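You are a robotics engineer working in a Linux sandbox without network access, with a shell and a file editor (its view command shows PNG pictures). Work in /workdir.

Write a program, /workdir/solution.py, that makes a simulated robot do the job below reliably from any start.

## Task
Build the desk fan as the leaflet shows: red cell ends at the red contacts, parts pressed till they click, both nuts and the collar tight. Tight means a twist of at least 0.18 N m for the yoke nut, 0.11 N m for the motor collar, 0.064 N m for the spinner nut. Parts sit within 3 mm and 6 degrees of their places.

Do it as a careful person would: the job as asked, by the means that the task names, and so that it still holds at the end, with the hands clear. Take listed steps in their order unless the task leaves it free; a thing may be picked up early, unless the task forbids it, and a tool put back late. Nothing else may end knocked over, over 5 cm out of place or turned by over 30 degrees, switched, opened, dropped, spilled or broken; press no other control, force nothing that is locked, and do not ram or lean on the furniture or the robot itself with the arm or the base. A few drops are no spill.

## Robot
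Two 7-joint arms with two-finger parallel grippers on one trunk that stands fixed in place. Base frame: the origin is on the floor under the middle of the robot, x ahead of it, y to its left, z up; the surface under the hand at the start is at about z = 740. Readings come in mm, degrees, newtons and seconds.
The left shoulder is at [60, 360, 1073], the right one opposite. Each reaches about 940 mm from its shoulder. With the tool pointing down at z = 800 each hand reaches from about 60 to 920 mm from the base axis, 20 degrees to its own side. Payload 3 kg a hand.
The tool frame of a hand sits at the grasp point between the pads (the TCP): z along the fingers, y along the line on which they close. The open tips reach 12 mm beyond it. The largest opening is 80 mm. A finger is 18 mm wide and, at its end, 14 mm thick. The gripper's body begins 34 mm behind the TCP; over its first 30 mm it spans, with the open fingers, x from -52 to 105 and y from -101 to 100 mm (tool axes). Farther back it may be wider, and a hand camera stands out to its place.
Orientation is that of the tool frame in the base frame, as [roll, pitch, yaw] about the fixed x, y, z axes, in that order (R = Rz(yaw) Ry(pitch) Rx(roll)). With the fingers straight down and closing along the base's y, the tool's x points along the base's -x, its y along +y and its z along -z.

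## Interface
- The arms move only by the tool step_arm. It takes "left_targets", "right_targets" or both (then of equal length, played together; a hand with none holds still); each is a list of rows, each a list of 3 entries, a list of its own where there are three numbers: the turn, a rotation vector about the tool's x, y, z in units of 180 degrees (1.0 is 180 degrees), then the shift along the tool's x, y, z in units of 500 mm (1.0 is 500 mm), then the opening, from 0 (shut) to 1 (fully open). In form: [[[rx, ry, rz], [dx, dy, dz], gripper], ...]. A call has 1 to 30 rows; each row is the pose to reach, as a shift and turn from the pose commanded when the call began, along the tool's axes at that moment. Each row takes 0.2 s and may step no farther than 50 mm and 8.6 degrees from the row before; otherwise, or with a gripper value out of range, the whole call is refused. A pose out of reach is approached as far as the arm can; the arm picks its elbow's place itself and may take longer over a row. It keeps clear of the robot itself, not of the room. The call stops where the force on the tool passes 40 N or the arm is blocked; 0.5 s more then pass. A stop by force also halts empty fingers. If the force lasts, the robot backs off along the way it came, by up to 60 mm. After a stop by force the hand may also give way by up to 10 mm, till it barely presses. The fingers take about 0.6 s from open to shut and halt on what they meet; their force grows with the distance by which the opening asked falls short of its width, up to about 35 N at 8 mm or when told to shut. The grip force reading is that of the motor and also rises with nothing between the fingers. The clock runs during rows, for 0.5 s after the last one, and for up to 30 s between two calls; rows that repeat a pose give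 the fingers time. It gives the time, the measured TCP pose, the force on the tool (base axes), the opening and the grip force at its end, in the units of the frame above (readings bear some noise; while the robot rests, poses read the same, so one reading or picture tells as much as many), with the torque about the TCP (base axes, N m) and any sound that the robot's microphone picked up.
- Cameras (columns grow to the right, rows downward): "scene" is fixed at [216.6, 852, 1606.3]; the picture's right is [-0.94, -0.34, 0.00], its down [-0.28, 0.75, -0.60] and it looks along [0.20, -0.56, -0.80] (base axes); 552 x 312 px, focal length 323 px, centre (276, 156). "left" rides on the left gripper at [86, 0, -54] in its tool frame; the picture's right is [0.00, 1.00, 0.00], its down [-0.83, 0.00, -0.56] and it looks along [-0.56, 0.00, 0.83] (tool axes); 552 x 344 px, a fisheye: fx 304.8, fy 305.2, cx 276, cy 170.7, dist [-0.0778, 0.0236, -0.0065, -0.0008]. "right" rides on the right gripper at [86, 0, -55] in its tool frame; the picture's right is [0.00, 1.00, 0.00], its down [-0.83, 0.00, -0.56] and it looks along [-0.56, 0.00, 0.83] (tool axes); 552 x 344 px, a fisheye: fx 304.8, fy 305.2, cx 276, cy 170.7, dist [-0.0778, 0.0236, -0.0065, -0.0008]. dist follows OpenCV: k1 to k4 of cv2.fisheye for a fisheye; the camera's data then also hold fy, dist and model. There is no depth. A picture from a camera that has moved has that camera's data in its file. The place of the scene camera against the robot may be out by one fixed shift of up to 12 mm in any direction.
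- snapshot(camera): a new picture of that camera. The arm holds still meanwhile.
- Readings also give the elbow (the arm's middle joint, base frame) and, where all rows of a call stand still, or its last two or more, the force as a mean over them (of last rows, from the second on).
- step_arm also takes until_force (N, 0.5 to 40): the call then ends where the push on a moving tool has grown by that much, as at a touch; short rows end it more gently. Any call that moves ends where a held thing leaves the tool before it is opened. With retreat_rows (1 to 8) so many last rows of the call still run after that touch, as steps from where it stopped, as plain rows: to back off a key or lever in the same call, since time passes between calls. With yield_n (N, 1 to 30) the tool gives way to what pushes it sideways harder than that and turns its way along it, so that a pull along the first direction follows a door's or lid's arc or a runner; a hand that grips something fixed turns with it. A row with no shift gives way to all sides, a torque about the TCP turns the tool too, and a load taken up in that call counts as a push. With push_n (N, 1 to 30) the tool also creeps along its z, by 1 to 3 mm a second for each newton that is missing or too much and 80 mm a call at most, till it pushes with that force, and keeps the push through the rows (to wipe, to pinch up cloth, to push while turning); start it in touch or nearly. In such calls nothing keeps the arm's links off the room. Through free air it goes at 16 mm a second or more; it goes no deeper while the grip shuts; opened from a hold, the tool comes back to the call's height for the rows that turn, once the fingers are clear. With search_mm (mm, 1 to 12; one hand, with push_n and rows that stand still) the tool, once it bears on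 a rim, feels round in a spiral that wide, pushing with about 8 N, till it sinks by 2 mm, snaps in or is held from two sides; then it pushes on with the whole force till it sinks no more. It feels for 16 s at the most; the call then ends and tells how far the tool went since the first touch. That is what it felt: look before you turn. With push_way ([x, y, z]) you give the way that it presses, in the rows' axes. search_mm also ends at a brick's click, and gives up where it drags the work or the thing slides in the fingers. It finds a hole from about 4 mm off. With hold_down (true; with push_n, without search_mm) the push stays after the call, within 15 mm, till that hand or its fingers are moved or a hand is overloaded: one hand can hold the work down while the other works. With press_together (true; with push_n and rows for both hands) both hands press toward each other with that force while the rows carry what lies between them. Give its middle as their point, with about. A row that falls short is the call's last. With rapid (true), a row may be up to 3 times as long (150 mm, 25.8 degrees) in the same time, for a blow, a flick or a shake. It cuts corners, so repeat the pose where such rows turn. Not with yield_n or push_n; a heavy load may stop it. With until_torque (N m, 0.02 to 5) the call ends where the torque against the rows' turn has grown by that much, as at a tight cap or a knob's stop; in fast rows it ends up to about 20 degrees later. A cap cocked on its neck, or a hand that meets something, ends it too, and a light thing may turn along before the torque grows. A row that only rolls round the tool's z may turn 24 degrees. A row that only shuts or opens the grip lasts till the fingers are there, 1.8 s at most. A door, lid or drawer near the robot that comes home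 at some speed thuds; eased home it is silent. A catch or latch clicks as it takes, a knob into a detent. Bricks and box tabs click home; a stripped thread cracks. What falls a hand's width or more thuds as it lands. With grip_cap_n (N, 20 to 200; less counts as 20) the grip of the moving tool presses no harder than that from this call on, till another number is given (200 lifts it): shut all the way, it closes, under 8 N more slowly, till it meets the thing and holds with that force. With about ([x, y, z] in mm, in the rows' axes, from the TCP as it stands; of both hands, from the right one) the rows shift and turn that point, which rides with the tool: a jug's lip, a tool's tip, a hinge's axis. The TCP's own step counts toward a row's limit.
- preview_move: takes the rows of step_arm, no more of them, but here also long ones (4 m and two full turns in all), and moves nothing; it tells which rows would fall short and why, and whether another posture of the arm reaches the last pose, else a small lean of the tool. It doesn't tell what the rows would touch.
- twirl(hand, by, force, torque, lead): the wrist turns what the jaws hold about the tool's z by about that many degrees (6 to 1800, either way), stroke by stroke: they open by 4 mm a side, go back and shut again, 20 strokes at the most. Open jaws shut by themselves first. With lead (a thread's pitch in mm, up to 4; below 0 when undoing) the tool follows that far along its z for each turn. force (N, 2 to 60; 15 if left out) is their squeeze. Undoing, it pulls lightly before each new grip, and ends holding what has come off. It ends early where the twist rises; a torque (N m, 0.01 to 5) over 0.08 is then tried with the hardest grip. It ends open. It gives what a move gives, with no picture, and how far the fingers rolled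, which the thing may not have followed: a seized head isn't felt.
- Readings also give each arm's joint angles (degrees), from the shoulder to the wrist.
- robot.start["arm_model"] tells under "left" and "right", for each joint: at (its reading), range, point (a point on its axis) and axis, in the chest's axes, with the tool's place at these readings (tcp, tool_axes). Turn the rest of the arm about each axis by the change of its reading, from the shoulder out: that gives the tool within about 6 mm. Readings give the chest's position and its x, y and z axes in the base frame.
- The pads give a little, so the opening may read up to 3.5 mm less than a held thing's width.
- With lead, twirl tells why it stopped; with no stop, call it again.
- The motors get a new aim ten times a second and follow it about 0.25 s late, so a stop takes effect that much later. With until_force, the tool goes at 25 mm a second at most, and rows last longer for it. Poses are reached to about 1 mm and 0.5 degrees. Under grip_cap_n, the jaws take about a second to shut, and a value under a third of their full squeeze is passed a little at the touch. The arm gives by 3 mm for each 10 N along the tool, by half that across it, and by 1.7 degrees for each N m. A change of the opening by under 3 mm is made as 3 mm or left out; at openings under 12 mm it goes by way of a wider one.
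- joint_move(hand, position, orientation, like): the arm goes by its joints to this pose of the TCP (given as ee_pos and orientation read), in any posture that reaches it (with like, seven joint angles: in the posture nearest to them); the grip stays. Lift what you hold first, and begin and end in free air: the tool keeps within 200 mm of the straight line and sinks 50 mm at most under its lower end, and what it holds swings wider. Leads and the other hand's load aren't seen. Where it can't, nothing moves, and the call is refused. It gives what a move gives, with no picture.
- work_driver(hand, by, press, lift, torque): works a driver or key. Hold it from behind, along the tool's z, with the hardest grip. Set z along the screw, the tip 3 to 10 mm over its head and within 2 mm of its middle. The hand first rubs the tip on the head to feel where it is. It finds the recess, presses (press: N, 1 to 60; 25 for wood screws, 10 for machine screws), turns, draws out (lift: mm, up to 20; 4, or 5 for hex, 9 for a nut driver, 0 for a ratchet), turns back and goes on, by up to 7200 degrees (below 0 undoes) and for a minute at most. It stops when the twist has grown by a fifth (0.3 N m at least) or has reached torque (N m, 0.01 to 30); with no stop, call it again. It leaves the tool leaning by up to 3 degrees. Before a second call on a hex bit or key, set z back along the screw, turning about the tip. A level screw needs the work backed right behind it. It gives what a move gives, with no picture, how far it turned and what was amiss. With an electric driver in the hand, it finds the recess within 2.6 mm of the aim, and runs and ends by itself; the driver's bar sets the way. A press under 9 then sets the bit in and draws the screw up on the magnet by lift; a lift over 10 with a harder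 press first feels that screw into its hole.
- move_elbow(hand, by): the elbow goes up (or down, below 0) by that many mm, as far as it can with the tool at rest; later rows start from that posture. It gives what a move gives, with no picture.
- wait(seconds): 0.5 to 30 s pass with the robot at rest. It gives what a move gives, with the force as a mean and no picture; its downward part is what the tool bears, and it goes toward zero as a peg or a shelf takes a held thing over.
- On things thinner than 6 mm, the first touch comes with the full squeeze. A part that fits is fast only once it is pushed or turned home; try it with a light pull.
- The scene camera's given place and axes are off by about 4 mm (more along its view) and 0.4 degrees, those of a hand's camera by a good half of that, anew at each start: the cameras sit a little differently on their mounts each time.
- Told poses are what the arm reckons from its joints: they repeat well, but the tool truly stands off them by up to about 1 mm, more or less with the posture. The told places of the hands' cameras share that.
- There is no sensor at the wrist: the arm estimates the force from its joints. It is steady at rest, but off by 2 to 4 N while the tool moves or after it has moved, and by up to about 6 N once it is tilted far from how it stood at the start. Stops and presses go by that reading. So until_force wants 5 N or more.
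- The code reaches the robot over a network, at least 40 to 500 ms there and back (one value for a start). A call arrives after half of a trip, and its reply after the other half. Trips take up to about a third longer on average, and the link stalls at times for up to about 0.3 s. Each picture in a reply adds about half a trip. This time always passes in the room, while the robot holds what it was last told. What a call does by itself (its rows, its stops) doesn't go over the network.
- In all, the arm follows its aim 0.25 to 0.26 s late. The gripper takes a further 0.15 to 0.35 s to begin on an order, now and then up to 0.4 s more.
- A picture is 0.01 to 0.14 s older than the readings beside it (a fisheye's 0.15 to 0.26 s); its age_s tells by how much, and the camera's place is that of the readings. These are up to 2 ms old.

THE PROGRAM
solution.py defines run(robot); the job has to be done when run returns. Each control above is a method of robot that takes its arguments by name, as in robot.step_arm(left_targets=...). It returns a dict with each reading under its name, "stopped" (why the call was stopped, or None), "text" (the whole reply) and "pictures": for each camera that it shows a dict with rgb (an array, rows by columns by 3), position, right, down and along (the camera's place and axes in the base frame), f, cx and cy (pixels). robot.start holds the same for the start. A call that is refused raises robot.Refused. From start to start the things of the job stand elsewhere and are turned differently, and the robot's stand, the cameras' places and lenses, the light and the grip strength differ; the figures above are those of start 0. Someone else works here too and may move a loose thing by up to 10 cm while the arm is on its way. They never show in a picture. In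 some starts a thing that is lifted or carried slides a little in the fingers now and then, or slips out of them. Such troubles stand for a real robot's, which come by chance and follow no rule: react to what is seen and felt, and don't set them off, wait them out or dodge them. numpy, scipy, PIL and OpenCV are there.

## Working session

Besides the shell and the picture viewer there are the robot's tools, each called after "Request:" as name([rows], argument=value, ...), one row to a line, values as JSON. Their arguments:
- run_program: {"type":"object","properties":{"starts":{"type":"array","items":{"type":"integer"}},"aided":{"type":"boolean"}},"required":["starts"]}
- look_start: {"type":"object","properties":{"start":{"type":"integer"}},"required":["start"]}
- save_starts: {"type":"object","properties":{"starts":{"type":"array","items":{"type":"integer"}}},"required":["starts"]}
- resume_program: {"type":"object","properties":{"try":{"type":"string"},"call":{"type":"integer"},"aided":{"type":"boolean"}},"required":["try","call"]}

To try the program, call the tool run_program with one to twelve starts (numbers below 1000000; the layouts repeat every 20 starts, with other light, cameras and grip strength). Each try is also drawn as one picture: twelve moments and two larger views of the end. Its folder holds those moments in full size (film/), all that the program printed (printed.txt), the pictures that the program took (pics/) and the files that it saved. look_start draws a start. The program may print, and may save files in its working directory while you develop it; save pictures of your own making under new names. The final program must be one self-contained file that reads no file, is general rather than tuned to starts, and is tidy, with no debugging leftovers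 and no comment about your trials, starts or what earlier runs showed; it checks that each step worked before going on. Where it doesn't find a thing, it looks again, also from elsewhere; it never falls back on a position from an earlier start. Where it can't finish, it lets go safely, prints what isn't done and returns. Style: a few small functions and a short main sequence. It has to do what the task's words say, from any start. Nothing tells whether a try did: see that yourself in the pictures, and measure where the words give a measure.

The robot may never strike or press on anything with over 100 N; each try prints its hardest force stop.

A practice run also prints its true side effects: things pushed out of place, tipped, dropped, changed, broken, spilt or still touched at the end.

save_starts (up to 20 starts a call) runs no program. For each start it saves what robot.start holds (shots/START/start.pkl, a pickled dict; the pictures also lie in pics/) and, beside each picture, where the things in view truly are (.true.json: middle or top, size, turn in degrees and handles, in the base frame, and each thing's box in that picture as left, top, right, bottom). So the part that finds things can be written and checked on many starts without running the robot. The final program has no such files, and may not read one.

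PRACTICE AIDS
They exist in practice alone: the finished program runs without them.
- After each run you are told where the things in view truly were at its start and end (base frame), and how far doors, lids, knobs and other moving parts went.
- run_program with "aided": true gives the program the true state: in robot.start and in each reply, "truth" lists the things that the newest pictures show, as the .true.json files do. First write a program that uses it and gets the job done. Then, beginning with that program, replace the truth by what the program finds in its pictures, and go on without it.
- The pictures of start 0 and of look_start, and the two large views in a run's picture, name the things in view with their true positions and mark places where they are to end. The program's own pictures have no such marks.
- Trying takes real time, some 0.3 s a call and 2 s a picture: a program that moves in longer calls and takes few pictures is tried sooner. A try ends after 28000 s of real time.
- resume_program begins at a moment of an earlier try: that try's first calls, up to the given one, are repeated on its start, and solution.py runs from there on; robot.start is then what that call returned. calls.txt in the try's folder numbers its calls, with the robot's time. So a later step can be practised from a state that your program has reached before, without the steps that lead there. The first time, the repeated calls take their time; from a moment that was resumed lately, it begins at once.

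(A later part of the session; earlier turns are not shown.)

```bash
cd /workdir && cat src/a_geom.py src/b_kin.py src/c_hand.py src/h_job.py src/z_main.py
```

```text
from collections import namedtuple
from contextlib import suppress
from functools import cached_property
from itertools import islice, product

import numpy as np
import cv2
from scipy import ndimage
from scipy.optimize import linear_sum_assignment
from scipy.spatial import cKDTree
from scipy.spatial.transform import Rotation

TABLE = 740.4
HIGH = 1050.0
UP = np.array([0.0, 0.0, 1.0])


class Trouble(Exception):
    """A step did not work as it should."""


def check(condition, trouble):
    if not condition:
        raise Trouble(trouble)


# ---------------------------------------------------------------- poses (4 x 4, mm and degrees)

def shift(x=0.0, y=0.0, z=0.0):
    pose = np.eye(4)
    pose[:3, 3] = x, y, z
    return pose


def turn(x=0.0, y=0.0, z=0.0):
    """The turn about the given rotation vector."""
    pose = np.eye(4)
    pose[:3, :3] = cv2.Rodrigues(np.radians([float(x), float(y), float(z)]))[0]
    return pose


def inv(pose):
    back = np.eye(4)
    back[:3, :3] = pose[:3, :3].T
    back[:3, 3] = -pose[:3, :3].T @ pose[:3, 3]
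    return back


def apply(pose, points):
    return np.asarray(points, float) @ pose[:3, :3].T + pose[:3, 3]


def rotvec(pose):
    return Rotation.from_matrix(pose[:3, :3]).as_rotvec(degrees=True)


def heading(pose):
    return np.degrees(np.arctan2(pose[1, 0], pose[0, 0]))


def lean(pose):
    """How far the z axis of a pose is from upright."""
    return np.degrees(np.arccos(np.clip(pose[2, 2], -1, 1)))


def wrap(angle, period=360.0):
    return (angle + period / 2) % period - period / 2


def raised(pose, by):
    return shift(z=by) @ pose


def at_height(pose, z):
    return raised(pose, z - pose[2, 3])


def apart(a, b):
    return float(np.linalg.norm(a[:3, 3] - b[:3, 3]))


def angle_between(a, b):
    return float(np.linalg.norm(rotvec(inv(a) @ b)))


DOWN = np.diag([-1.0, 1.0, -1.0, 1.0])


def swing_and_twist(tool):
    """Splits a tool pose into its tilt from straight down and its yaw."""
    axis = np.cross(-UP, tool[:3, 2])
    size = np.linalg.norm(axis)
    swing = axis / max(size, 1e-9) * np.degrees(np.arctan2(size, -tool[2, 2]))
    return swing, heading(turn(*-swing) @ tool @ DOWN)


def upright(tool):
    return shift(*tool[:3, 3]) @ turn(z=swing_and_twist(tool)[1]) @ DOWN


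def rolls(tool, angle):
    """Poses that roll a tool about its own axis."""
    count = int(np.ceil(abs(angle) / 23.5))
    return [tool @ turn(z=angle * (k + 1) / count) for k in range(count)]


def between(start, goal, step=45.0):
    """Poses on the straight way to the goal."""
    change = rotvec(inv(start) @ goal)
    count = int(np.ceil(max(apart(start, goal) / step, np.linalg.norm(change) / 8) - 1e-6))
    return [shift(*(goal[:3, 3] - start[:3, 3]) * s) @ start @ turn(*change * s) for s in np.linspace(0, 1, count + 1)[1:]]

# ---------------------------------------------------------------- the arms

class Chain:
    """The joints of one arm, to know beforehand what it can reach."""

    def __init__(self, model, chest):
        self.at, self.range = np.array(model["at"]), np.array(model["range"])
        self.points = np.array(model["point"]) + chest
        self.axes = np.array(model["axis"]) / np.linalg.norm(model["axis"], axis=1, keepdims=True)
        self.cross = np.array([np.cross(np.eye(3), axis) for axis in self.axes])
        self.tool = shift(*(np.array(model["tcp"]) + chest))
        self.tool[:3, :3] = Rotation.from_matrix(np.array(model["tool_axes"]).T).as_matrix()
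        self.shoulder = self.points[0]
        self.sense = np.sign(self.axes[0, 2])

    def forward(self, joints):
        """The tool's pose, and a point on each joint's axis with that axis."""
        angles = np.radians(joints - self.at)[:, None, None]
        turns = np.eye(3) + np.sin(angles) * self.cross + (1 - np.cos(angles)) * self.cross @ self.cross
        pose, points, axes = np.eye(4), np.empty((7, 3)), np.empty((7, 3))
        for k, (rotation, point) in enumerate(zip(turns, self.points)):
            points[k], axes[k] = pose[:3, :3] @ point + pose[:3, 3], pose[:3, :3] @ self.axes[k]
            pose[:3, :3] = pose[:3, :3] @ rotation
            pose[:3, 3] = points[k] - pose[:3, :3] @ point
        return pose @ self.tool, points, axes

    def solve(self, goal, joints, rounds=25):
        """The posture near the given one that reaches the goal well inside the joints' limits, or None."""
        for _ in range(rounds):
            pose, points, axes = self.forward(joints)
            miss = np.r_[(goal[:3, 3] - pose[:3, 3]) / 300, cv2.Rodrigues(goal[:3, :3] @ pose[:3, :3].T)[0].ravel()]
            if np.abs(miss).max() < 3e-3:
                return joints
            jacobian = np.vstack([np.cross(axes, pose[:3, 3] - points).T / 300, axes.T])
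            change = jacobian.T @ np.linalg.solve(jacobian @ jacobian.T + 1e-3 * np.eye(6), miss)
            joints = joints + np.degrees(change) * min(1, 0.5 / np.abs(change).max())
            joints = np.clip(joints, self.range[:, 0] + 2, self.range[:, 1] - 2)
        return None

    def track(self, poses, joints):
        for pose in poses:
            joints = None if joints is None else self.solve(pose, joints, 8)
        return joints

    def bearing(self, pose):
        offset = pose[:2, 3] - self.shoulder[:2]
        return np.degrees(np.arctan2(offset[1], offset[0]))

    def arc(self, start, goal, long_way):
        """Tool poses that lead round the shoulder to the goal, the wrist rolling the short or the long way."""
        def polar(pose):
            local = turn(z=-self.bearing(pose)) @ shift(*-self.shoulder) @ pose
            swing, yaw = swing_and_twist(local)
            return np.r_[self.bearing(pose), local[:3, 3], swing, yaw]

        def pose_at(p):
            return shift(*self.shoulder) @ turn(z=p[0]) @ shift(*p[1:4]) @ turn(*p[4:7]) @ turn(z=p[7]) @ DOWN

        first, change = polar(start), polar(goal) - polar(start)
        change[7] = wrap(change[7]) - long_way * np.copysign(360.0, wrap(change[7]))
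        samples = [pose_at(first + s * change) for s in np.linspace(0, 1, 9)]
        count = int(8 * max(max(apart(a, b) / 46, angle_between(a, b) / 8.2) for a, b in zip(samples, samples[1:]))) + 1
        return [pose_at(first + change * (k + 1) / count) for k in range(count)]

    def route(self, joints, start, goal, height):
        """Poses that lead up to a height, round to the goal and down, if the arm can follow them."""
        first, last = at_height(start, height), at_height(goal, height)
        for rise, over in ((first, last), (upright(first), upright(last))):
            for long_way in (False, True):
                across = between(first, rise) + self.arc(rise, over, long_way) + between(over, last)
                legs = between(start, first), across, between(last, goal)
                if self.track(sum(legs, []), joints) is not None:
                    return legs
        return None

    def posture(self, goal):
        """The elbow-up posture for a tool pose, or None."""
        bearing = self.bearing(goal)
        roll = wrap(self.sense * (bearing - swing_and_twist(goal)[1]) - self.range[6].mean()) + self.range[6].mean()
        far = np.clip((np.linalg.norm(goal[:2, 3] - self.shoulder[:2]) - 400) / 400, -0.5, 1)
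        return self.solve(goal, np.array([self.sense * bearing, 10 + 45 * far, 0, 145 - 85 * far, 0, 30 + 40 * far, roll]))

    def slack(self, joints):
        """How many degrees a posture keeps from the nearest limit, a stretched elbow being one."""
        if joints is None:
            return -1.0
        return min((joints - self.range[:, 0]).min(), (self.range[:, 1] - joints).min(), (joints[3] - 40) / 2)

    def strain(self, tool):
        """How awkward a tool pose is: the wrist rolled far or nearly straight, or the elbow swung aside."""
        joints = self.posture(tool)
        if joints is None:
            return np.inf
        return abs(joints[6] - self.range[6].mean()) / 10 + 2 * max(0, 18 - joints[5]) + abs(joints[2]) / 3



GIVE = 0.38


class Hand:
    """One arm with its gripper and camera. All goals are tool poses in the base frame."""

    def __init__(self, robot, side):
        self.robot, self.side = robot, side
        self.chain = Chain(robot.start["arm_model"][side], np.array(robot.start["chest position"]))
        self.mount_error, self.clicks = np.eye(4), 0
        self.held = self.hold = self.held_width = self.way_back = None
        self.read(robot.start)
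        self.aim = self.pose
        self.opening = 80.0 if self.width > 78 else 0.0

    def listen(self, reply):
        self.clicks += (reply.get("heard") or "").count("snap")
        return reply

    def read(self, reply):
        value = lambda name: np.array(reply[f"{self.side}_{name}"], float)
        self.pose = shift(*value("ee_pos"))
        self.pose[:3, :3] = Rotation.from_euler("xyz", value("orientation"), degrees=True).as_matrix()
        self.joints, self.width = value("joint angles"), float(value("gripper_width"))
        self.force, self.torque = value("ft_force"), value("torque")
        return self.listen(reply)

    def is_at(self, goal):
        return apart(self.pose, goal) < 4 and angle_between(self.pose, goal) < 2.5

    def check_hold(self):
        if self.held and self.opening == 0 and self.width < 0.6 * self.held_width:
            part, self.held = self.held, None
            part.pose, part.tumbled = part.rested(self.pose @ self.hold), True
            raise Trouble(f"the {part.name} slipped out of the fingers")

    def play(self, poses, opening=None, **options):
        """Runs through the poses, one a row, and tells whether it came to their end."""
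        openings = np.broadcast_to(self.opening if opening is None else np.clip(opening, 0, 80), len(poses))
        for first in range(0, len(poses), 30):
            batch = list(zip(poses, openings))[first:first + 30]
            rows = [[(rotvec(step) / 180).tolist(), (step[:3, 3] / 500).tolist(), float(width) / 80]
                    for pose, width in batch for step in [inv(self.aim) @ pose]]
            stopped = self.read(self.robot.step_arm(**{f"{self.side}_targets": rows}, **options))["stopped"]
            last, self.opening = batch[-1]
            self.aim = self.pose if stopped or "search_mm" in options else shift(*last[:3, 3]) @ turn(*rotvec(last))
            if "push_n" in options and not stopped:
                self.aim = at_height(self.aim, self.pose[2, 3] - GIVE * max(self.force[2], 0))
            self.check_hold()
            if stopped:
                return False
        return True

    def go(self, goal, rest=0, step=45, **options):
        return self.play((between(self.aim, goal, step) or [goal]) + [goal] * rest, **options)

    def rise(self, by, **options):
        return self.go(raised(self.aim, by), **options)

    def grip(self, opening):
        self.play([self.aim], opening)

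    def push(self, force, rows=5, **options):
        """Pushes straight down for a while."""
        self.play([self.aim] * rows, push_n=force, push_way=(-self.aim[2, :3]).tolist(), **options)

    def eased(self):
        """The aim at which the hand stays where it is without pushing."""
        return at_height(self.aim, self.pose[2, 3])

    def lower(self, goal, force=9, step=45):
        """Goes to the goal or as far as a touch lets it. A touch that is only felt once doesn't count."""
        for _ in range(4):
            before = self.pose
            if self.go(goal, step=step, until_force=force):
                return True
            if apart(before, self.pose) < 0.8:
                break
        return False

    def approach(self, goal):
        """Comes down on the goal gently, and on the last bit makes up for what the arm lags behind its aim."""
        return self.lower(raised(goal, 7)) and self.lower(goal @ inv(self.pose) @ self.aim, step=1.5)

    def hover(self, goal):
        """Brings what it holds exactly to a pose. The arm ignores tiny steps, so it corrects in little hops."""
        self.lower(goal @ inv(self.hold))
        for _ in range(4):
            miss = (goal - self.pose @ self.hold)[:2, 3]
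            if np.hypot(*miss) < 0.3:
                break
            aim = shift(*0.7 * miss) @ self.aim
            self.play([raised(aim, 6), raised(aim, 6), raised(aim, 3), aim])

    def swing(self, goal):
        """Goes by the joints, high over the table, into the elbow-up posture above the goal."""
        top = at_height(goal, max(HIGH, goal[2, 3]))
        over = next((tool for tool in [top, *between(top, upright(top))] if self.chain.posture(tool) is not None), None)
        check(over is not None, "a pose is out of reach")
        joints = self.chain.posture(over)
        self.aim = self.pose
        self.rise(max(0, HIGH - self.aim[2, 3]))
        angles = Rotation.from_matrix(over[:3, :3]).as_euler("xyz", degrees=True)
        reply = self.read(self.robot.joint_move(hand=self.side, position=over[:3, 3].tolist(), orientation=angles.tolist(), like=joints.tolist()))
        self.aim = self.pose if reply["stopped"] else over
        self.check_hold()

    def load(self):
        return [(self.held.shape, self.pose @ self.hold)] if self.held else []

    def look(self):
        picture = self.listen(self.robot.snapshot(camera=self.side))["pictures"][self.side]
        return View(dict(picture, tool=self.pose, width=self.width), self.mount_error, self.load())


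# ---------------------------------------------------------------- the job

def let_go(bench):
    """Puts back what a hand holds, and lifts the hands off the work."""
    for hand in bench.hands:
        hand.aim = hand.eased() if hand.force[2] < 4 else hand.aim
        if hand.held:
            hand.grip(0)
            hand.rise(45)
            put_down(bench, hand.way_back)
        elif hand not in bench.parked:
            release(hand)


def insist(bench, step, *things):
    """Does a step. After a setback it lets go, looks over the table anew and tries again."""
    for bench.setbacks in range(7):
        try:
            if bench.setbacks:
                let_go(bench)
                survey(bench)
            return step(bench, *things)
        except (Trouble, bench.left.robot.Refused) as trouble:
            print(f"Setback: {trouble}")
    raise Trouble("too many setbacks")


def find_all(bench):
    if not bench.setbacks:
        survey(bench)
    missing = [part.name for part in bench.parts if part.pose is None]
    check(not missing or bench.setbacks > 1, f"not found: {', '.join(missing)}")


def run(robot):
    bench = Bench(robot)
    to_do = bench.parts[1:]
    try:
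        insist(bench, find_all)
        insist(bench, calibrate, bench.right, bench.named("guard", "cover", "foot"))
        insist(bench, calibrate, bench.left, bench.named("foot"))
        insist(bench, find_all)
        while to_do:
            insist(bench, mount, to_do[0])
            to_do.pop(0)
    except Trouble:
        print("Not done:", ", ".join(part.name for part in to_do))
    for step in (let_go, lambda bench: bench.park(bench.left)):
        with suppress(Trouble, robot.Refused):
            step(bench)
```

```bash
cd /workdir && cat src/d_see.py src/e_parts.py
```

```text
# ---------------------------------------------------------------- pictures and shapes

MAT, TEAL, GREEN, BLUE, RED, YELLOW, ORANGE, CREAM, GREY, BLACK = (1 << k for k in range(10))
STEEL, NOT_MAT = CREAM | GREY | BLACK, 2 * BLACK - 1 - MAT


def name_paints(rgb):
    """The paint of each pixel, judged against the green mat."""
    red, green, blue = np.moveaxis(rgb + 1, -1, 0)
    greenish = (green > 1.25 * red) & (green > blue)
    mat = np.median(rgb[greenish], axis=0) + 1 if greenish.sum() > 2000 else np.array([50.0, 85.0, 78.0])
    greener, bluer = (green - red) / (mat[1] - mat[0]), (blue - green + mat[1] - mat[2]) / (mat[1] - mat[0])
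    like = ((np.abs(greener - 1) < 0.4) & (np.abs(bluer) < 0.3)).astype(np.float32)
    greener *= (cv2.blur(like, (91, 91)) + 0.05) / (cv2.blur(like * greener, (91, 91)) + 0.05)
    warmth, hue = 1 - blue / red, (green - blue) / np.maximum(red - blue, 1)
    rules = {BLUE: (bluer > 0.5) & (blue > 1.3 * red), GREEN: (greener > 0.9) & (bluer < -0.55), TEAL: greener > 1.33, MAT: greener > 0.42,
             RED: (red > 1.25 * green) & (hue < 0.27), ORANGE: (warmth > 0.3) & (hue < 0.54), YELLOW: (warmth > 0.3) | (warmth > 0.15) & (hue > 0.9),
             CREAM: green > 1.55 * mat[1], BLACK: green < 0.65 * mat[1]}
    return np.select(list(rules.values()), list(rules), GREY)


class View:
    """A picture of a hand's fisheye camera. load: shapes, with their poses, that stand in its way."""

    def __init__(self, picture, mount_error, load=()):
        self.rgb = picture["rgb"].astype(np.float32)
        self.smooth = cv2.GaussianBlur(self.rgb, (0, 0), 0.7)
        self.told = shift(*picture["position"])
        self.told[:3, :3] = Rotation.from_matrix(np.array([picture[k] for k in ("right", "down", "along")]).T).as_matrix()
        self.pose = self.told @ mount_error
        self.focal, self.centre = np.array([picture["f"], picture["fy"]]), np.array([picture["cx"], picture["cy"]]) - 0.5
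        self.dist = picture["dist"]
        self.tool, self.width, self.load = picture["tool"], picture["width"], load

    @property
    def eye(self):
        return self.pose[:3, 3]

    def project(self, points):
        local = (points - self.eye) @ self.pose[:3, :3]
        off_axis = np.hypot(local[..., 0], local[..., 1]) + 1e-9
        angle = np.minimum(np.arctan2(off_axis, local[..., 2]), 1.3)
        bent = angle * np.polyval([*self.dist[::-1], 1], angle ** 2)
        return self.centre + self.focal * local[..., :2] * (bent / off_axis)[..., None]

    def sees(self, points, margin=4):
        """Which points lie in the picture and not behind the fingers."""
        u, v = np.moveaxis(self.project(points), -1, 0)
        inside = (np.abs(u - 275.5) < 276 - margin) & (np.abs(v - 171.5) < 172 - margin) & (np.hypot(u - 276, v - 171) < 305)
        local, eye = apply(inv(self.tool), points), apply(inv(self.tool), self.eye)
        for solid in fingers(self.width) if np.any(inside & (v > 200)) else ():
            inside &= ~solid.hides(local, eye)
        return inside

    @cached_property
    def paint_map(self):
        return name_paints(self.smooth)

    def paints(self, points, offsets=None):
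        """The paints seen at points; with offsets, for each of these small shifts along the table."""
        pixels = self.project(points)
        if offsets is not None:
            pixels = pixels + np.tensordot(offsets, [self.project(points + step) - pixels for step in np.eye(3)[:2]], 1)
        u, v = np.moveaxis(np.rint(pixels).astype(int), -1, 0)
        return self.paint_map[v.clip(0, 343), u.clip(0, 551)]

    def colours(self, pixels):
        flat = pixels.reshape(-1, 2).astype(np.float32)
        grid = np.pad(flat, ((0, -len(flat) % 1000), (0, 0))).reshape(-1, 1000, 2)
        found = cv2.remap(self.smooth, grid, None, cv2.INTER_LINEAR, borderMode=cv2.BORDER_REPLICATE)
        return found.reshape(-1, 3)[:len(flat)].reshape(*pixels.shape[:-1], 3)


def spaced(low, high, step):
    return np.linspace(low, high, int(np.ceil((high - low) / step)) + 1)


def slab(start, way, low, high):
    """Where along rays a coordinate enters and leaves an interval."""
    way = np.where(np.abs(way) < 1e-9, 1e-9, way)
    a, b = (low - start) / way, (high - start) / way
    return np.minimum(a, b), np.maximum(a, b)


class Round:
    """A cylinder or tube along z. Its edges to look for: t(op), b(ottom), s(ides), i(nner top)."""

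    def __init__(self, radius, bottom, top, edges="tbs", bore=0.0, at=(0.0, 0.0)):
        self.radius, self.bottom, self.top, self.edges, self.bore = radius, bottom, top, edges, bore
        self.at = np.array([*at, 0.0])

    def outline(self, eye):
        lines = []
        for mark, radius, z in (("t", self.radius, self.top), ("b", self.radius, self.bottom), ("i", self.bore, self.top)):
            if mark in self.edges or mark == "b" and "s" in self.edges and eye[2] < z:
                a = np.linspace(0, 2 * np.pi, int(np.clip(radius * 4, 12, 140)), endpoint=False)
                ring = np.c_[np.cos(a), np.sin(a), 0 * a]
                lines.append((self.at + radius * ring + z * UP, np.cross(UP, ring)))
        if "s" in self.edges:
            x, y, _ = eye - self.at
            z = np.linspace(self.bottom, self.top, int((self.top - self.bottom) / 1.5) + 3)[1:-1, None]
            for side in (-1, 1) if np.hypot(x, y) > self.radius else ():
                a = np.arctan2(y, x) + side * np.arccos(self.radius / np.hypot(x, y))
                lines.append((self.at + self.radius * np.array([np.cos(a), np.sin(a), 0]) + z * UP, UP + 0 * z))
        return lines

    def hides(self, points, eye):
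        start, way = points - self.at, eye - points

        def within(radius):
            a, b = (way[..., :2] ** 2).sum(-1) + 1e-9, (start[..., :2] * way[..., :2]).sum(-1)
            half = np.sqrt(np.maximum(b * b - a * ((start[..., :2] ** 2).sum(-1) - radius ** 2), 0))
            return (-b - half) / a, (-b + half) / a

        (enter, leave), (near, far) = slab(start[..., 2], way[..., 2], self.bottom + 0.1, self.top - 0.1), within(self.radius - 0.1)
        enter, leave = np.maximum(np.maximum(enter, near), 0), np.minimum(np.minimum(leave, far), 1)
        near, far = within(self.bore + 0.1 if self.bore else 0)
        return (enter < leave) & ~((near <= enter) & (leave <= far))

    def distance(self, points):
        out = np.linalg.norm((points - self.at)[:, :2], axis=1)
        radial = np.maximum(out - self.radius, self.bore - out if self.bore else -np.inf)
        return np.maximum(radial, np.maximum(self.bottom - points[:, 2], points[:, 2] - self.top))

    def surface(self, step):
        rings = [(r, z) for r in spaced(self.bore, self.radius, step) for z in spaced(self.bottom, self.top, step)
                 if r in (self.bore, self.radius) or z in (self.bottom, self.top)]
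        return self.at + [(r * np.cos(a), r * np.sin(a), z) for r, z in rings for a in spaced(0, 2 * np.pi, step / max(r, 1.5 * step))]


class Block:
    """A box. Its edges to look for: those along x, y and z; with t, those of the top alone."""

    def __init__(self, x, y, z, edges="xyz"):
        self.low, self.high = np.sort([x, y, z]).T.astype(float)
        self.edges = edges

    def outline(self, eye):
        lines = []
        for axis in (k for k in range(3) if "xyz"[k] in self.edges):
            count = int(np.clip((self.high - self.low)[axis] / 1.5, 1, 30)) + 2
            for corner in range(4):
                points = np.tile(np.where(np.roll([0, corner & 1, corner >> 1], axis), self.high, self.low), (count - 2, 1))
                points[:, axis] = np.linspace(self.low[axis], self.high[axis], count)[1:-1]
                if "t" not in self.edges or axis == 2 or points[0, 2] == self.high[2]:
                    lines.append((points, np.eye(3)[axis] + 0 * points))
        return lines

    def hides(self, points, eye):
        enter, leave = slab(points, eye - points, self.low + 0.1, self.high - 0.1)
        return np.maximum(enter.max(-1), 0) < np.minimum(leave.min(-1), 1)

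    def distance(self, points):
        return np.maximum(self.low - points, points - self.high).max(1)

    def surface(self, step):
        grid = np.stack(np.meshgrid(*(spaced(a, b, step) for a, b in zip(self.low, self.high))), -1).reshape(-1, 3)
        return grid[self.distance(grid) > -1e-6]


def fingers(width):
    """What the fingers hide from the camera, in the tool frame."""
    inner = width / 2
    return [Block(x, side * np.array(y), z) for side in (-1, 1) for x, y, z in (
        ((-10, 10), (inner - 0.5, inner + 16), (-12, 13)), ((-12, 12), (inner + 3, inner + 30), (-40, -9)))]


def finger_edges(width):
    """The clear edges on the camera's side of the fingers, in the tool frame."""
    lines = ((8.1, -3.5), (8.1, 7.0)), ((12.95, -3.5), (12.95, 7.0)), ((9.3, 8.65), (11.8, 8.65))
    points, tangents = [], []
    for side in (-1, 1):
        for line in lines:
            a, b = (np.array([10.85, side * (width / 2 + y), z]) for y, z in line)
            points.append(np.linspace(a, b, 16))
            tangents.append(np.tile((b - a) / np.linalg.norm(b - a), (16, 1)))
    return np.vstack(points), np.vstack(tangents)


def shown(view, points, items):
    """Which points a view shows in spite of some shapes, given with their poses."""
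    seen = view.sees(points)
    for shape, pose in [*items, *view.load]:
        local, eye = apply(inv(pose), points), apply(inv(pose), view.eye)
        for solid in shape:
            seen &= ~solid.hides(local, eye)
    return seen


def visible_edges(shape, pose, view, others=()):
    """Points on a shape's edges that the view shows, and their directions, in the shape's frame."""
    eye = apply(inv(pose), view.eye)
    points, tangents = (np.vstack(column) for column in zip(*[line for solid in shape for line in solid.outline(eye)]))
    seen = shown(view, apply(pose, points), [(shape, pose), *others])
    return points[seen], tangents[seen]


def painted(paint, *solids):
    """Gives solids their paint, and some points at which to look for it."""
    for solid in solids:
        points = solid.surface(np.ptp(solid.surface(8), axis=0).max() / 13)
        solid.paint, solid.marks = paint, points[np.random.default_rng(0).permutation(len(points))[:150]]
    return list(solids)


def paint_share(items, views, others=(), offsets=None):
    """How far the solids in view show their paints."""
    solids = [(solid, pose) for shape, pose in items for solid in shape]
    points = np.vstack([apply(pose, solid.marks) for solid, pose in solids])
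    owner = np.repeat(np.arange(len(solids)), [len(solid.marks) for solid, _ in solids])
    wanted, right, count = np.array([solid.paint for solid, _ in solids])[owner], 0, 0
    for view in views:
        seen = np.flatnonzero(shown(view, points, [*items, *others]))
        seen = seen[::1 + len(seen) // 400]
        owns = np.eye(len(solids), dtype=np.float32)[owner[seen]]
        count += owns.sum(0)
        right += (view.paints(points[seen], offsets) & wanted[seen] > 0) @ owns
    return (np.sum(right / (count + 3), axis=-1) + 0.01) / (np.sum(count / (count + 3)) + 0.02)


def across(view, points, tangents):
    """The pixels of edge points, and the unit steps along and across their edges."""
    pixels = view.project(points)
    along = view.project(points + 0.1 * tangents) - pixels
    along /= np.linalg.norm(along, axis=-1, keepdims=True) + 1e-9
    return pixels, along, along[..., ::-1] * [1, -1]


def find_edges(view, points, tangents, reach):
    """For each edge point, how many pixels aside the picture has an edge, and how clear that one is."""
    pixels, along, normal = across(view, points, tangents)
    steps = np.arange(-reach - 1.5, reach + 1.6, 0.5)
    profile = sum(view.colours((pixels + k * along)[:, None] + steps[:, None] * normal[:, None]) for k in (-1, 0, 1)) / 3
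    slope = np.linalg.norm(profile[:, 4:] - profile[:, :-4], axis=2) / 2
    peaks = np.where((slope[:, 1:-1] >= slope[:, :-2]) & (slope[:, 1:-1] > slope[:, 2:]), slope[:, 1:-1], 0)
    best = np.argmax(np.sqrt(peaks) * np.exp(-0.5 * (steps[3:-3] / reach) ** 2), axis=1)
    left, top, right = (slope[np.arange(len(best)), best + k] for k in range(3))
    offset = steps[best + 3] + 0.25 * (left - right) / np.minimum(left - 2 * top + right, -1e-6)
    clear = np.clip((peaks.max(1) > 0) * (top - 1.5) / 8, 0, 1)
    return np.clip(offset, -reach - 1, reach + 1), clear, normal


def edge_equations(view, pose, points, tangents, reach, pivot):
    """A row for each edge point: its pixels' change with the pivot's six motions and the camera's six,
    then the change that the picture asks for, then its weight."""
    points = apply(pose, points)
    offset, clear, normal = find_edges(view, points, tangents @ pose[:3, :3].T, reach)
    pull = np.stack([((view.project(points + e) - view.project(points - e)) * normal).sum(1) for e in np.eye(3) / 2], 1)
    moved, seen_from = (np.c_[pull @ frame[:3, :3], np.radians(np.cross(points - frame[:3, 3], pull)) @ frame[:3, :3]]
                        for frame in (pivot, view.pose))
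    return np.c_[moved, -seen_from, offset, clear]


def fit(items, views, freedom, others=(), pivot=None, reaches=(6, 4, 3, 2, 2), mount_freedom=0.0):
    """Moves shapes, given with their poses, as one body onto the edges in the views.

    freedom: how far it may be off along and about the pivot's axes. With mount_freedom, the camera's place
    on the hand is found as well. Returns the motion, the share of the edges that are there, and their length."""
    pivot = shift(*items[0][1][:3, 3]) if pivot is None else pivot
    spread = np.maximum(np.r_[freedom, np.broadcast_to(mount_freedom, 6)], 1e-3)
    motion, total, share = np.eye(4), np.zeros(12), 0.5
    edges = [(view, pose, *visible_edges(shape, pose, view, [*items[:k], *items[k + 1:], *others]))
             for view in views for k, (shape, pose) in enumerate(items)]
    for reach in reaches:
        table = [edge_equations(view, motion @ pose, points, tangents, reach, motion @ pivot)
                 for view, pose, points, tangents in edges if len(points)]
        for view in views if np.any(mount_freedom) else ():
            table.append(edge_equations(view, view.tool, *finger_edges(view.width), reach, pivot) * (np.arange(14) >= 6))
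        if not table:
            break
        table = np.vstack(table)
        rows, offsets, weights, step = table[:, :12], table[:, 12], table[:, 13], np.zeros(12)
        for scale in (reach, reach / 2, reach / 4, reach / 4):
            trust = weights / (1 + ((offsets - rows @ step) / scale) ** 2) ** 2
            step = np.linalg.solve(rows.T @ (rows * trust[:, None]) + np.diag(spread ** -2.0),
                                   rows.T @ (trust * offsets) - total / spread ** 2)
        total += step
        share = (2 + np.sum((np.abs(offsets - rows @ step) < 1.0) * np.minimum(1, 3 * weights))) / (4 + len(weights))
        motion = motion @ pivot @ shift(*step[:3]) @ turn(*step[3:6]) @ inv(pivot)
        for view in views if np.any(mount_freedom) else ():
            view.pose = view.pose @ shift(*step[6:9]) @ turn(*step[9:])
    return motion, share, sum(len(points) for _, _, points, _ in edges)


# ---------------------------------------------------------------- the parts (mm, z = 0 where they stand)

ANY_YAW, ALONG_Y, ALONG_X = tuple(range(0, 360, 15)), (0, 180), (90, 270)
SIDES, TILTS = (-1, 1), (0, 15, -15, 30, -30, 45)

# The twist that is tight, the thread's turns, the height of the grip for turning, and a push with which the
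# foot holds well over that twist before it slips on the mat.
Thread = namedtuple("Thread", "twist turns grip push")
# For a part that can topple: the grip along x for tipping it, the rim that only one of its ends shows,
# the turns about x in which it can rest, and how many of these are likely without a fall.
Side = namedtuple("Side", "point width rim tilts usual", defaults=(None, (0, 90, 180), 1))


class Part:
    """A part, and what the leaflet says about it.

    onto, seat: the part that takes it, and its pose in that part's frame. entry: how far above its seat it
    begins to engage. grips: point, width and tool yaws. spins: the turns about z that make no difference.
    press: the hardest push with which it is to be clicked home. short: the fingers leave it so far above its
    seat, to be pressed or screwed down from there. beds: the heights at which the axis of a rod may lie."""

    def __init__(self, name, shape, onto=None, seat=np.eye(4), entry=0.0, grips=(), spins=ANY_YAW,
                 press=0, short=0.0, thread=None, side=None, beds=(), grain=3.5):
        self.name, self.shape, self.onto, self.seat, self.entry = name, shape, onto, seat, entry
        self.grips, self.spins, self.press, self.short, self.thread = grips, spins, press, short, thread
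        self.side, self.beds, self.tilts = side, beds, TILTS[:1] if thread else TILTS
        self.hangs = any(np.hypot(*point[:2]) > 40 for point, _, _ in grips)
        self.cloud = np.vstack([solid.surface(grain) for solid in shape])
        self.pose, self.riders = None, []
        self.fast = self.seated = self.tumbled = False
        self.turned = 0.0

    @property
    def item(self):
        return self.shape, self.pose

    @property
    def home(self):
        return self.onto.pose @ self.seat

    @property
    def body(self):
        """The part itself and what is known to sit on it as it should."""
        return [self] + [rider for rider in self.riders if rider.fast or rider.seated]

    def items(self, pose):
        """The shapes of its body, with their poses, if it were at a pose."""
        return [(self.shape, pose)] + [(rider.shape, pose @ inv(self.pose) @ rider.pose) for rider in self.body[1:]]

    def points(self):
        return np.vstack([apply(part.pose, part.cloud) for part in (self, *self.riders)])

    def move_to(self, pose):
        for rider in self.riders:
            rider.pose = pose @ inv(self.pose) @ rider.pose
        self.pose = pose

    def stage(self, pose):
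        """0 where it stands, 1 on its side, 2 upside down."""
        return int(lean(pose) + 45) // 90 if self.side else 0

    def rested(self, pose):
        """The same pose, but just touching the table."""
        return raised(pose, TABLE - apply(pose, self.cloud)[:, 2].min())

    def attitudes(self):
        """The ways in which it may rest on the table, but for its place and yaw."""
        if self.beds:
            return [shift(z=TABLE + bed) @ turn(x=-90) for bed in self.beds]
        tilts = self.side.tilts[:None if self.tumbled else self.side.usual] if self.side else (0,)
        return [self.rested(turn(x=tilt)) for tilt in tilts]

    def rests(self):
        """The ways in which it may rest on the table, in small steps of yaw."""
        step = 6 if self.cloud[:, 0].max() > 60 and self.spins != ANY_YAW else 15
        return [turn(z=yaw) @ attitude for attitude in self.attitudes()
                for yaw in range(0, 360 // len(self.spins) if abs(attitude[2, 2]) > 0.9 else 360, step)]

    def nearest_rest(self, pose):
        rests = [shift(*pose[:2, 3]) @ turn(z=heading(pose)) @ attitude for attitude in self.attitudes()]
        return min(rests, key=lambda rest: apart(rest, pose) + angle_between(rest, pose))

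    def is_aloft(self):
        """Whether it lies on something else than the table."""
        rest = self.nearest_rest(self.pose)
        return apart(rest, self.pose) > 3.5 or angle_between(rest, self.pose) > 8

    def settle(self):
        if not self.is_aloft():
            self.move_to(self.nearest_rest(self.pose))


def make_parts():
    """The foot, then the other parts in the leaflet's order."""
    def ring(radius, z=0):
        return Round(radius, z, z, "t")

    def contacts(y):
        return (Block((29 * s, 41.1 * s), (y - 0.7, y + 0.7), (4.2, 18.7)) for s in SIDES)

    foot = Part("foot", painted(CREAM | YELLOW, Round(68.1, 3.9, 10.8, "tb", 62.4), Round(65, 10.8, 13.8, "i", 62.4), Round(64, 0, 4.2, ""))
                + painted(STEEL, Round(8.85, 4.2, 37), Round(3.9, 37, 58, "s"), *contacts(-30.3))
                + painted(RED | ORANGE, *contacts(38.2)), grips=[((0, 0, 33), 17.7, ANY_YAW)], spins=(0,))
    board = Part("board", painted(GREY | CREAM, Block((13.1, 24.9), (-5.9, 5.9), (1.6, 11.7)), Round(2.4, 11.7, 26.5, "ts", at=(19, 0)))
                 + painted(GREY | BLACK, Block((-24.9, -13.1), (-5.9, 5.9), (1.6, 11.7)), Round(1.2, 11.7, 27.2, "s", at=(-19, 0)))
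                 + painted(BLUE, Block((-27, 27), (-7.9, 7.9), (0, 1.6))),
                 foot, shift(0, -44.1, 9.2), 6, [((0, 0, 18), 50, ALONG_X)], (0,), press=30,
                 side=Side((0, 0, 13), 53.6, None, (0, 101, -101), 3))
    cells = [Part("cell", painted(GREEN, Round(9.2, -32.4, 21.5)) + painted(RED, Round(9.2, 21.5, 32.4)),
                  foot, shift(35 * s, 4, 14.7) @ turn(x=-90), 7, [((0, -13, 0), 65, ALONG_Y)], (0,),
                  press=30, short=5, beds=(13.5, 9.2)) for s in SIDES]
    weight = Part("weight", painted(STEEL, Round(18.55, 0, 18, "tbsi", 9.3)), foot, shift(z=4.6), 53,
                  [((0, 0, 22), 36.8, ANY_YAW)], side=Side((0, 0, 15), 36.8, None, (0, 90)))
    cover = Part("cover", painted(CREAM | YELLOW, Round(68.1, 0, 14.9, "tb"), Block((-13.15, 13.15), (-13.15, 13.15), (14.9, 27.8), "xyt"))
                 + painted(STEEL | MAT, Round(9.9, 14.9, 27.81, "t"))
                 + painted(BLACK | GREY | MAT, *(Round(4.1, 16.2, 16.5, "t", at=(19 * s, -44.05)) for s in SIDES)),
                 foot, shift(z=11.9), 32, [((0, 0, 30.2), 27.5, ALONG_X + ALONG_Y)], (0,), press=30)
    button = Part("button", painted(TEAL, Round(6.5, 0, 7.3, "ts"), Round(5.2, 7.3, 9, "t")), board, shift(-19, 0, 21.7), 6.5,
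                  [((0, 0, 13.5), 13, ANY_YAW)], press=18, side=Side((0, 5.5, 8), 13, ring(2.1)))
    knob = Part("knob", painted(YELLOW, Round(10.4, 0, 10.2, "ts"), Round(9.4, 10.2, 12.1, "t")), board, shift(19, 0, 21.3), 6.5,
                [((0, 0, 14), 21, ANY_YAW)], press=30, side=Side((0, 3, 11), 21, ring(3.9)))
    yoke = Part("yoke", painted(TEAL, *(solid for s in SIDES for solid in (
        Block((-21.2, 21.2), (14.3 * s, 21.2 * s), (0, 10.7)), Block((14.3 * s, 21.2 * s), (-14.3, 14.3), (0, 10.7), "y"),
        Block((21.2 * s, 78 * s), (-12.2, 12.2), (0, 10.7), "x"), Block((78 * s, 86 * s), (-12, 12), (0, 73.4)),
        *(Block((78 * s, 86 * s), (5.3 * t, 12 * t), (73.4, 95.3)) for t in SIDES)))),
        cover, shift(z=17), 14, [((82 * s, 0, 68), 24.2, (90 - 90 * s,)) for s in SIDES], (0, 180),
        side=Side((82, 0, 60), 8, None, (0, 96)))
    nut = Part("yoke nut", painted(STEEL, Round(20, 0, 14.7, "tb"), Round(18.3, 14.7, 17.2, "t")), foot, shift(z=41.6), 10,
               [((0, 0, 15), 40, ANY_YAW)], short=7.5, thread=Thread(0.18, 6, 21, 12), side=Side((0, 0, 14), 40, ring(4.1)))
    drum = Part("drum", painted(CREAM | GREY | YELLOW | ORANGE, Round(70.1, 14.8, 69, "tbi", 67.7), Round(20.6, 0, 21.5, "ti", 16.65), Round(62, 0, 10, ""),
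                                *(Block((70.1 * s, 86.3 * s), (-5.2, 5.2), (38.8, 49.2)) for s in SIDES)),
                yoke, shift(z=36), 24, [((0, 69 * s, 62), 2.5, ALONG_Y) for s in SIDES], (0, 180), press=30)
    caps = [Part("cap", painted(STEEL, Block((-15.5, 15.5), (-7.2, 7.2), (0, 13.7)), Block((-15.1, 15.1), (-6.9, 6.9), (13.7, 21.8))),
                 yoke, shift(82 * s, 0, 85.5) @ turn(z=90), 14, [((0, 0, 18), 31, ALONG_X)], (0, 180), press=18,
                 side=Side((0, 0, 16), 31, Block((-12.2, 12.2), (-4.2, 4.2), (0, 0), "xy"), usual=2)) for s in SIDES]
    motor = Part("motor", painted(STEEL, Round(15.9, 0, 25.4), Round(15.91, 8.3, 20.3, "tb"), Round(2.9, 31.4, 64, "s"))
                 + painted(YELLOW | ORANGE, Round(8, 25.4, 31.4)), drum, shift(z=3.5), 15.5,
                 [((0, 0, 31.7), 32, ANY_YAW)], press=30, short=3, side=Side((0, 0, 17), 32, None, (0, 90), 2))
    collar = Part("collar", painted(STEEL, Round(25.45, 0, 18.9, "tb", 9.3), Round(24.65, 18.9, 19.8, "ti", 9.3)), drum, shift(z=14), 5,
                  [((0, 0, 21.5), 51, ANY_YAW)], short=5, thread=Thread(0.11, 3, 25.5, 7), side=Side((0, 0, 14), 51, ring(22)))
    rotor = Part("rotor", painted(TEAL, Round(16.2, 0, 22.4, "ti", 3.2)) + painted(TEAL | MAT, Round(60, 2, 15, "", 16.2)),
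                 motor, shift(z=34), 31, [((0, 0, 29), 33.3, ANY_YAW)])
    spinner = Part("spinner nut", painted(ORANGE, Round(11.5, 0, 9.2, "ts"), Round(9.9, 9.2, 11, "t")), motor, shift(z=58), 2.5,
                   [((0, 0, 13.5), 23, ANY_YAW)], short=6, thread=Thread(0.064, 6, 16, 6), side=Side((0, 3, 11), 23, ring(3.2)))
    guard = Part("guard", painted(CREAM, Round(70.1, 4, 7.4, "t", 63.8), Round(66, 0, 8.7, "i", 63.8), Round(20.95, 8, 20.7, "ti", 13.6))
                 + painted(STEEL | MAT, Round(63.8, 0, 7.4, "")), drum, shift(z=65), 6, [((0, 0, 27), 41.6, ANY_YAW)], press=30)
    badge = Part("badge", painted(YELLOW, Round(12.9, 0, 8.2, "ts"), Round(11.05, 8.2, 10.9, "t")),
                 guard, shift(z=17), 6, [((0, 0, 15.5), 25, ANY_YAW)], press=30, short=4, side=Side((0, 2, 10), 25, ring(10.9, 10.9)))
    return [foot, board, *cells, weight, cover, button, knob, yoke, nut, drum, *caps, motor, collar, rotor, spinner, guard, badge]


def make_fixtures():
    """The leaflet's stand and the cells' tray."""
    return [Part("leaflet", painted(STEEL, Block((0, 1), (-210, 210), (0, 297)), Block((1, 110), (-208, 208), (70, 250), "")), grain=12),
            Part("tray", painted(STEEL, Block((-42, 42), (-24, 24), (0, 9), "")))]


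CAMERA, GAZE = np.array([86.0, 0.0, -54.5]), np.array([-0.563, 0.0, 0.827])
HAND_BODY = [Block((-20, 20), (-102, 102), (-68, -34.5), ""), Block((-30, 30), (-104, 104), (-125, -68), ""),
             Block((-46, 46), (-46, 46), (-170, -100), ""),
             Block((-55, -27), (-20, 20), (-100, -43.5), ""), Block((20, 100), (-20, 20), (-102, -66), ""),
             Block((72, 99), (-20, 20), (-66, -47), ""), Block((72, 109), (-20, 20), (-85, -56), "")]


def finger_shape(opening):
    inner = opening / 2
    return [Block((-x, x), (s * inner, s * (inner + y)), z, "") for s in SIDES for x, y, z in (
        (9, 14.5, (2, 12)), (10, 19, (-10, 2)), (11, 27, (-35, -10)))]


WIDE_HAND = HAND_BODY + [Block((-9, 9), (-60, 60), (-35, 12), "")]
```

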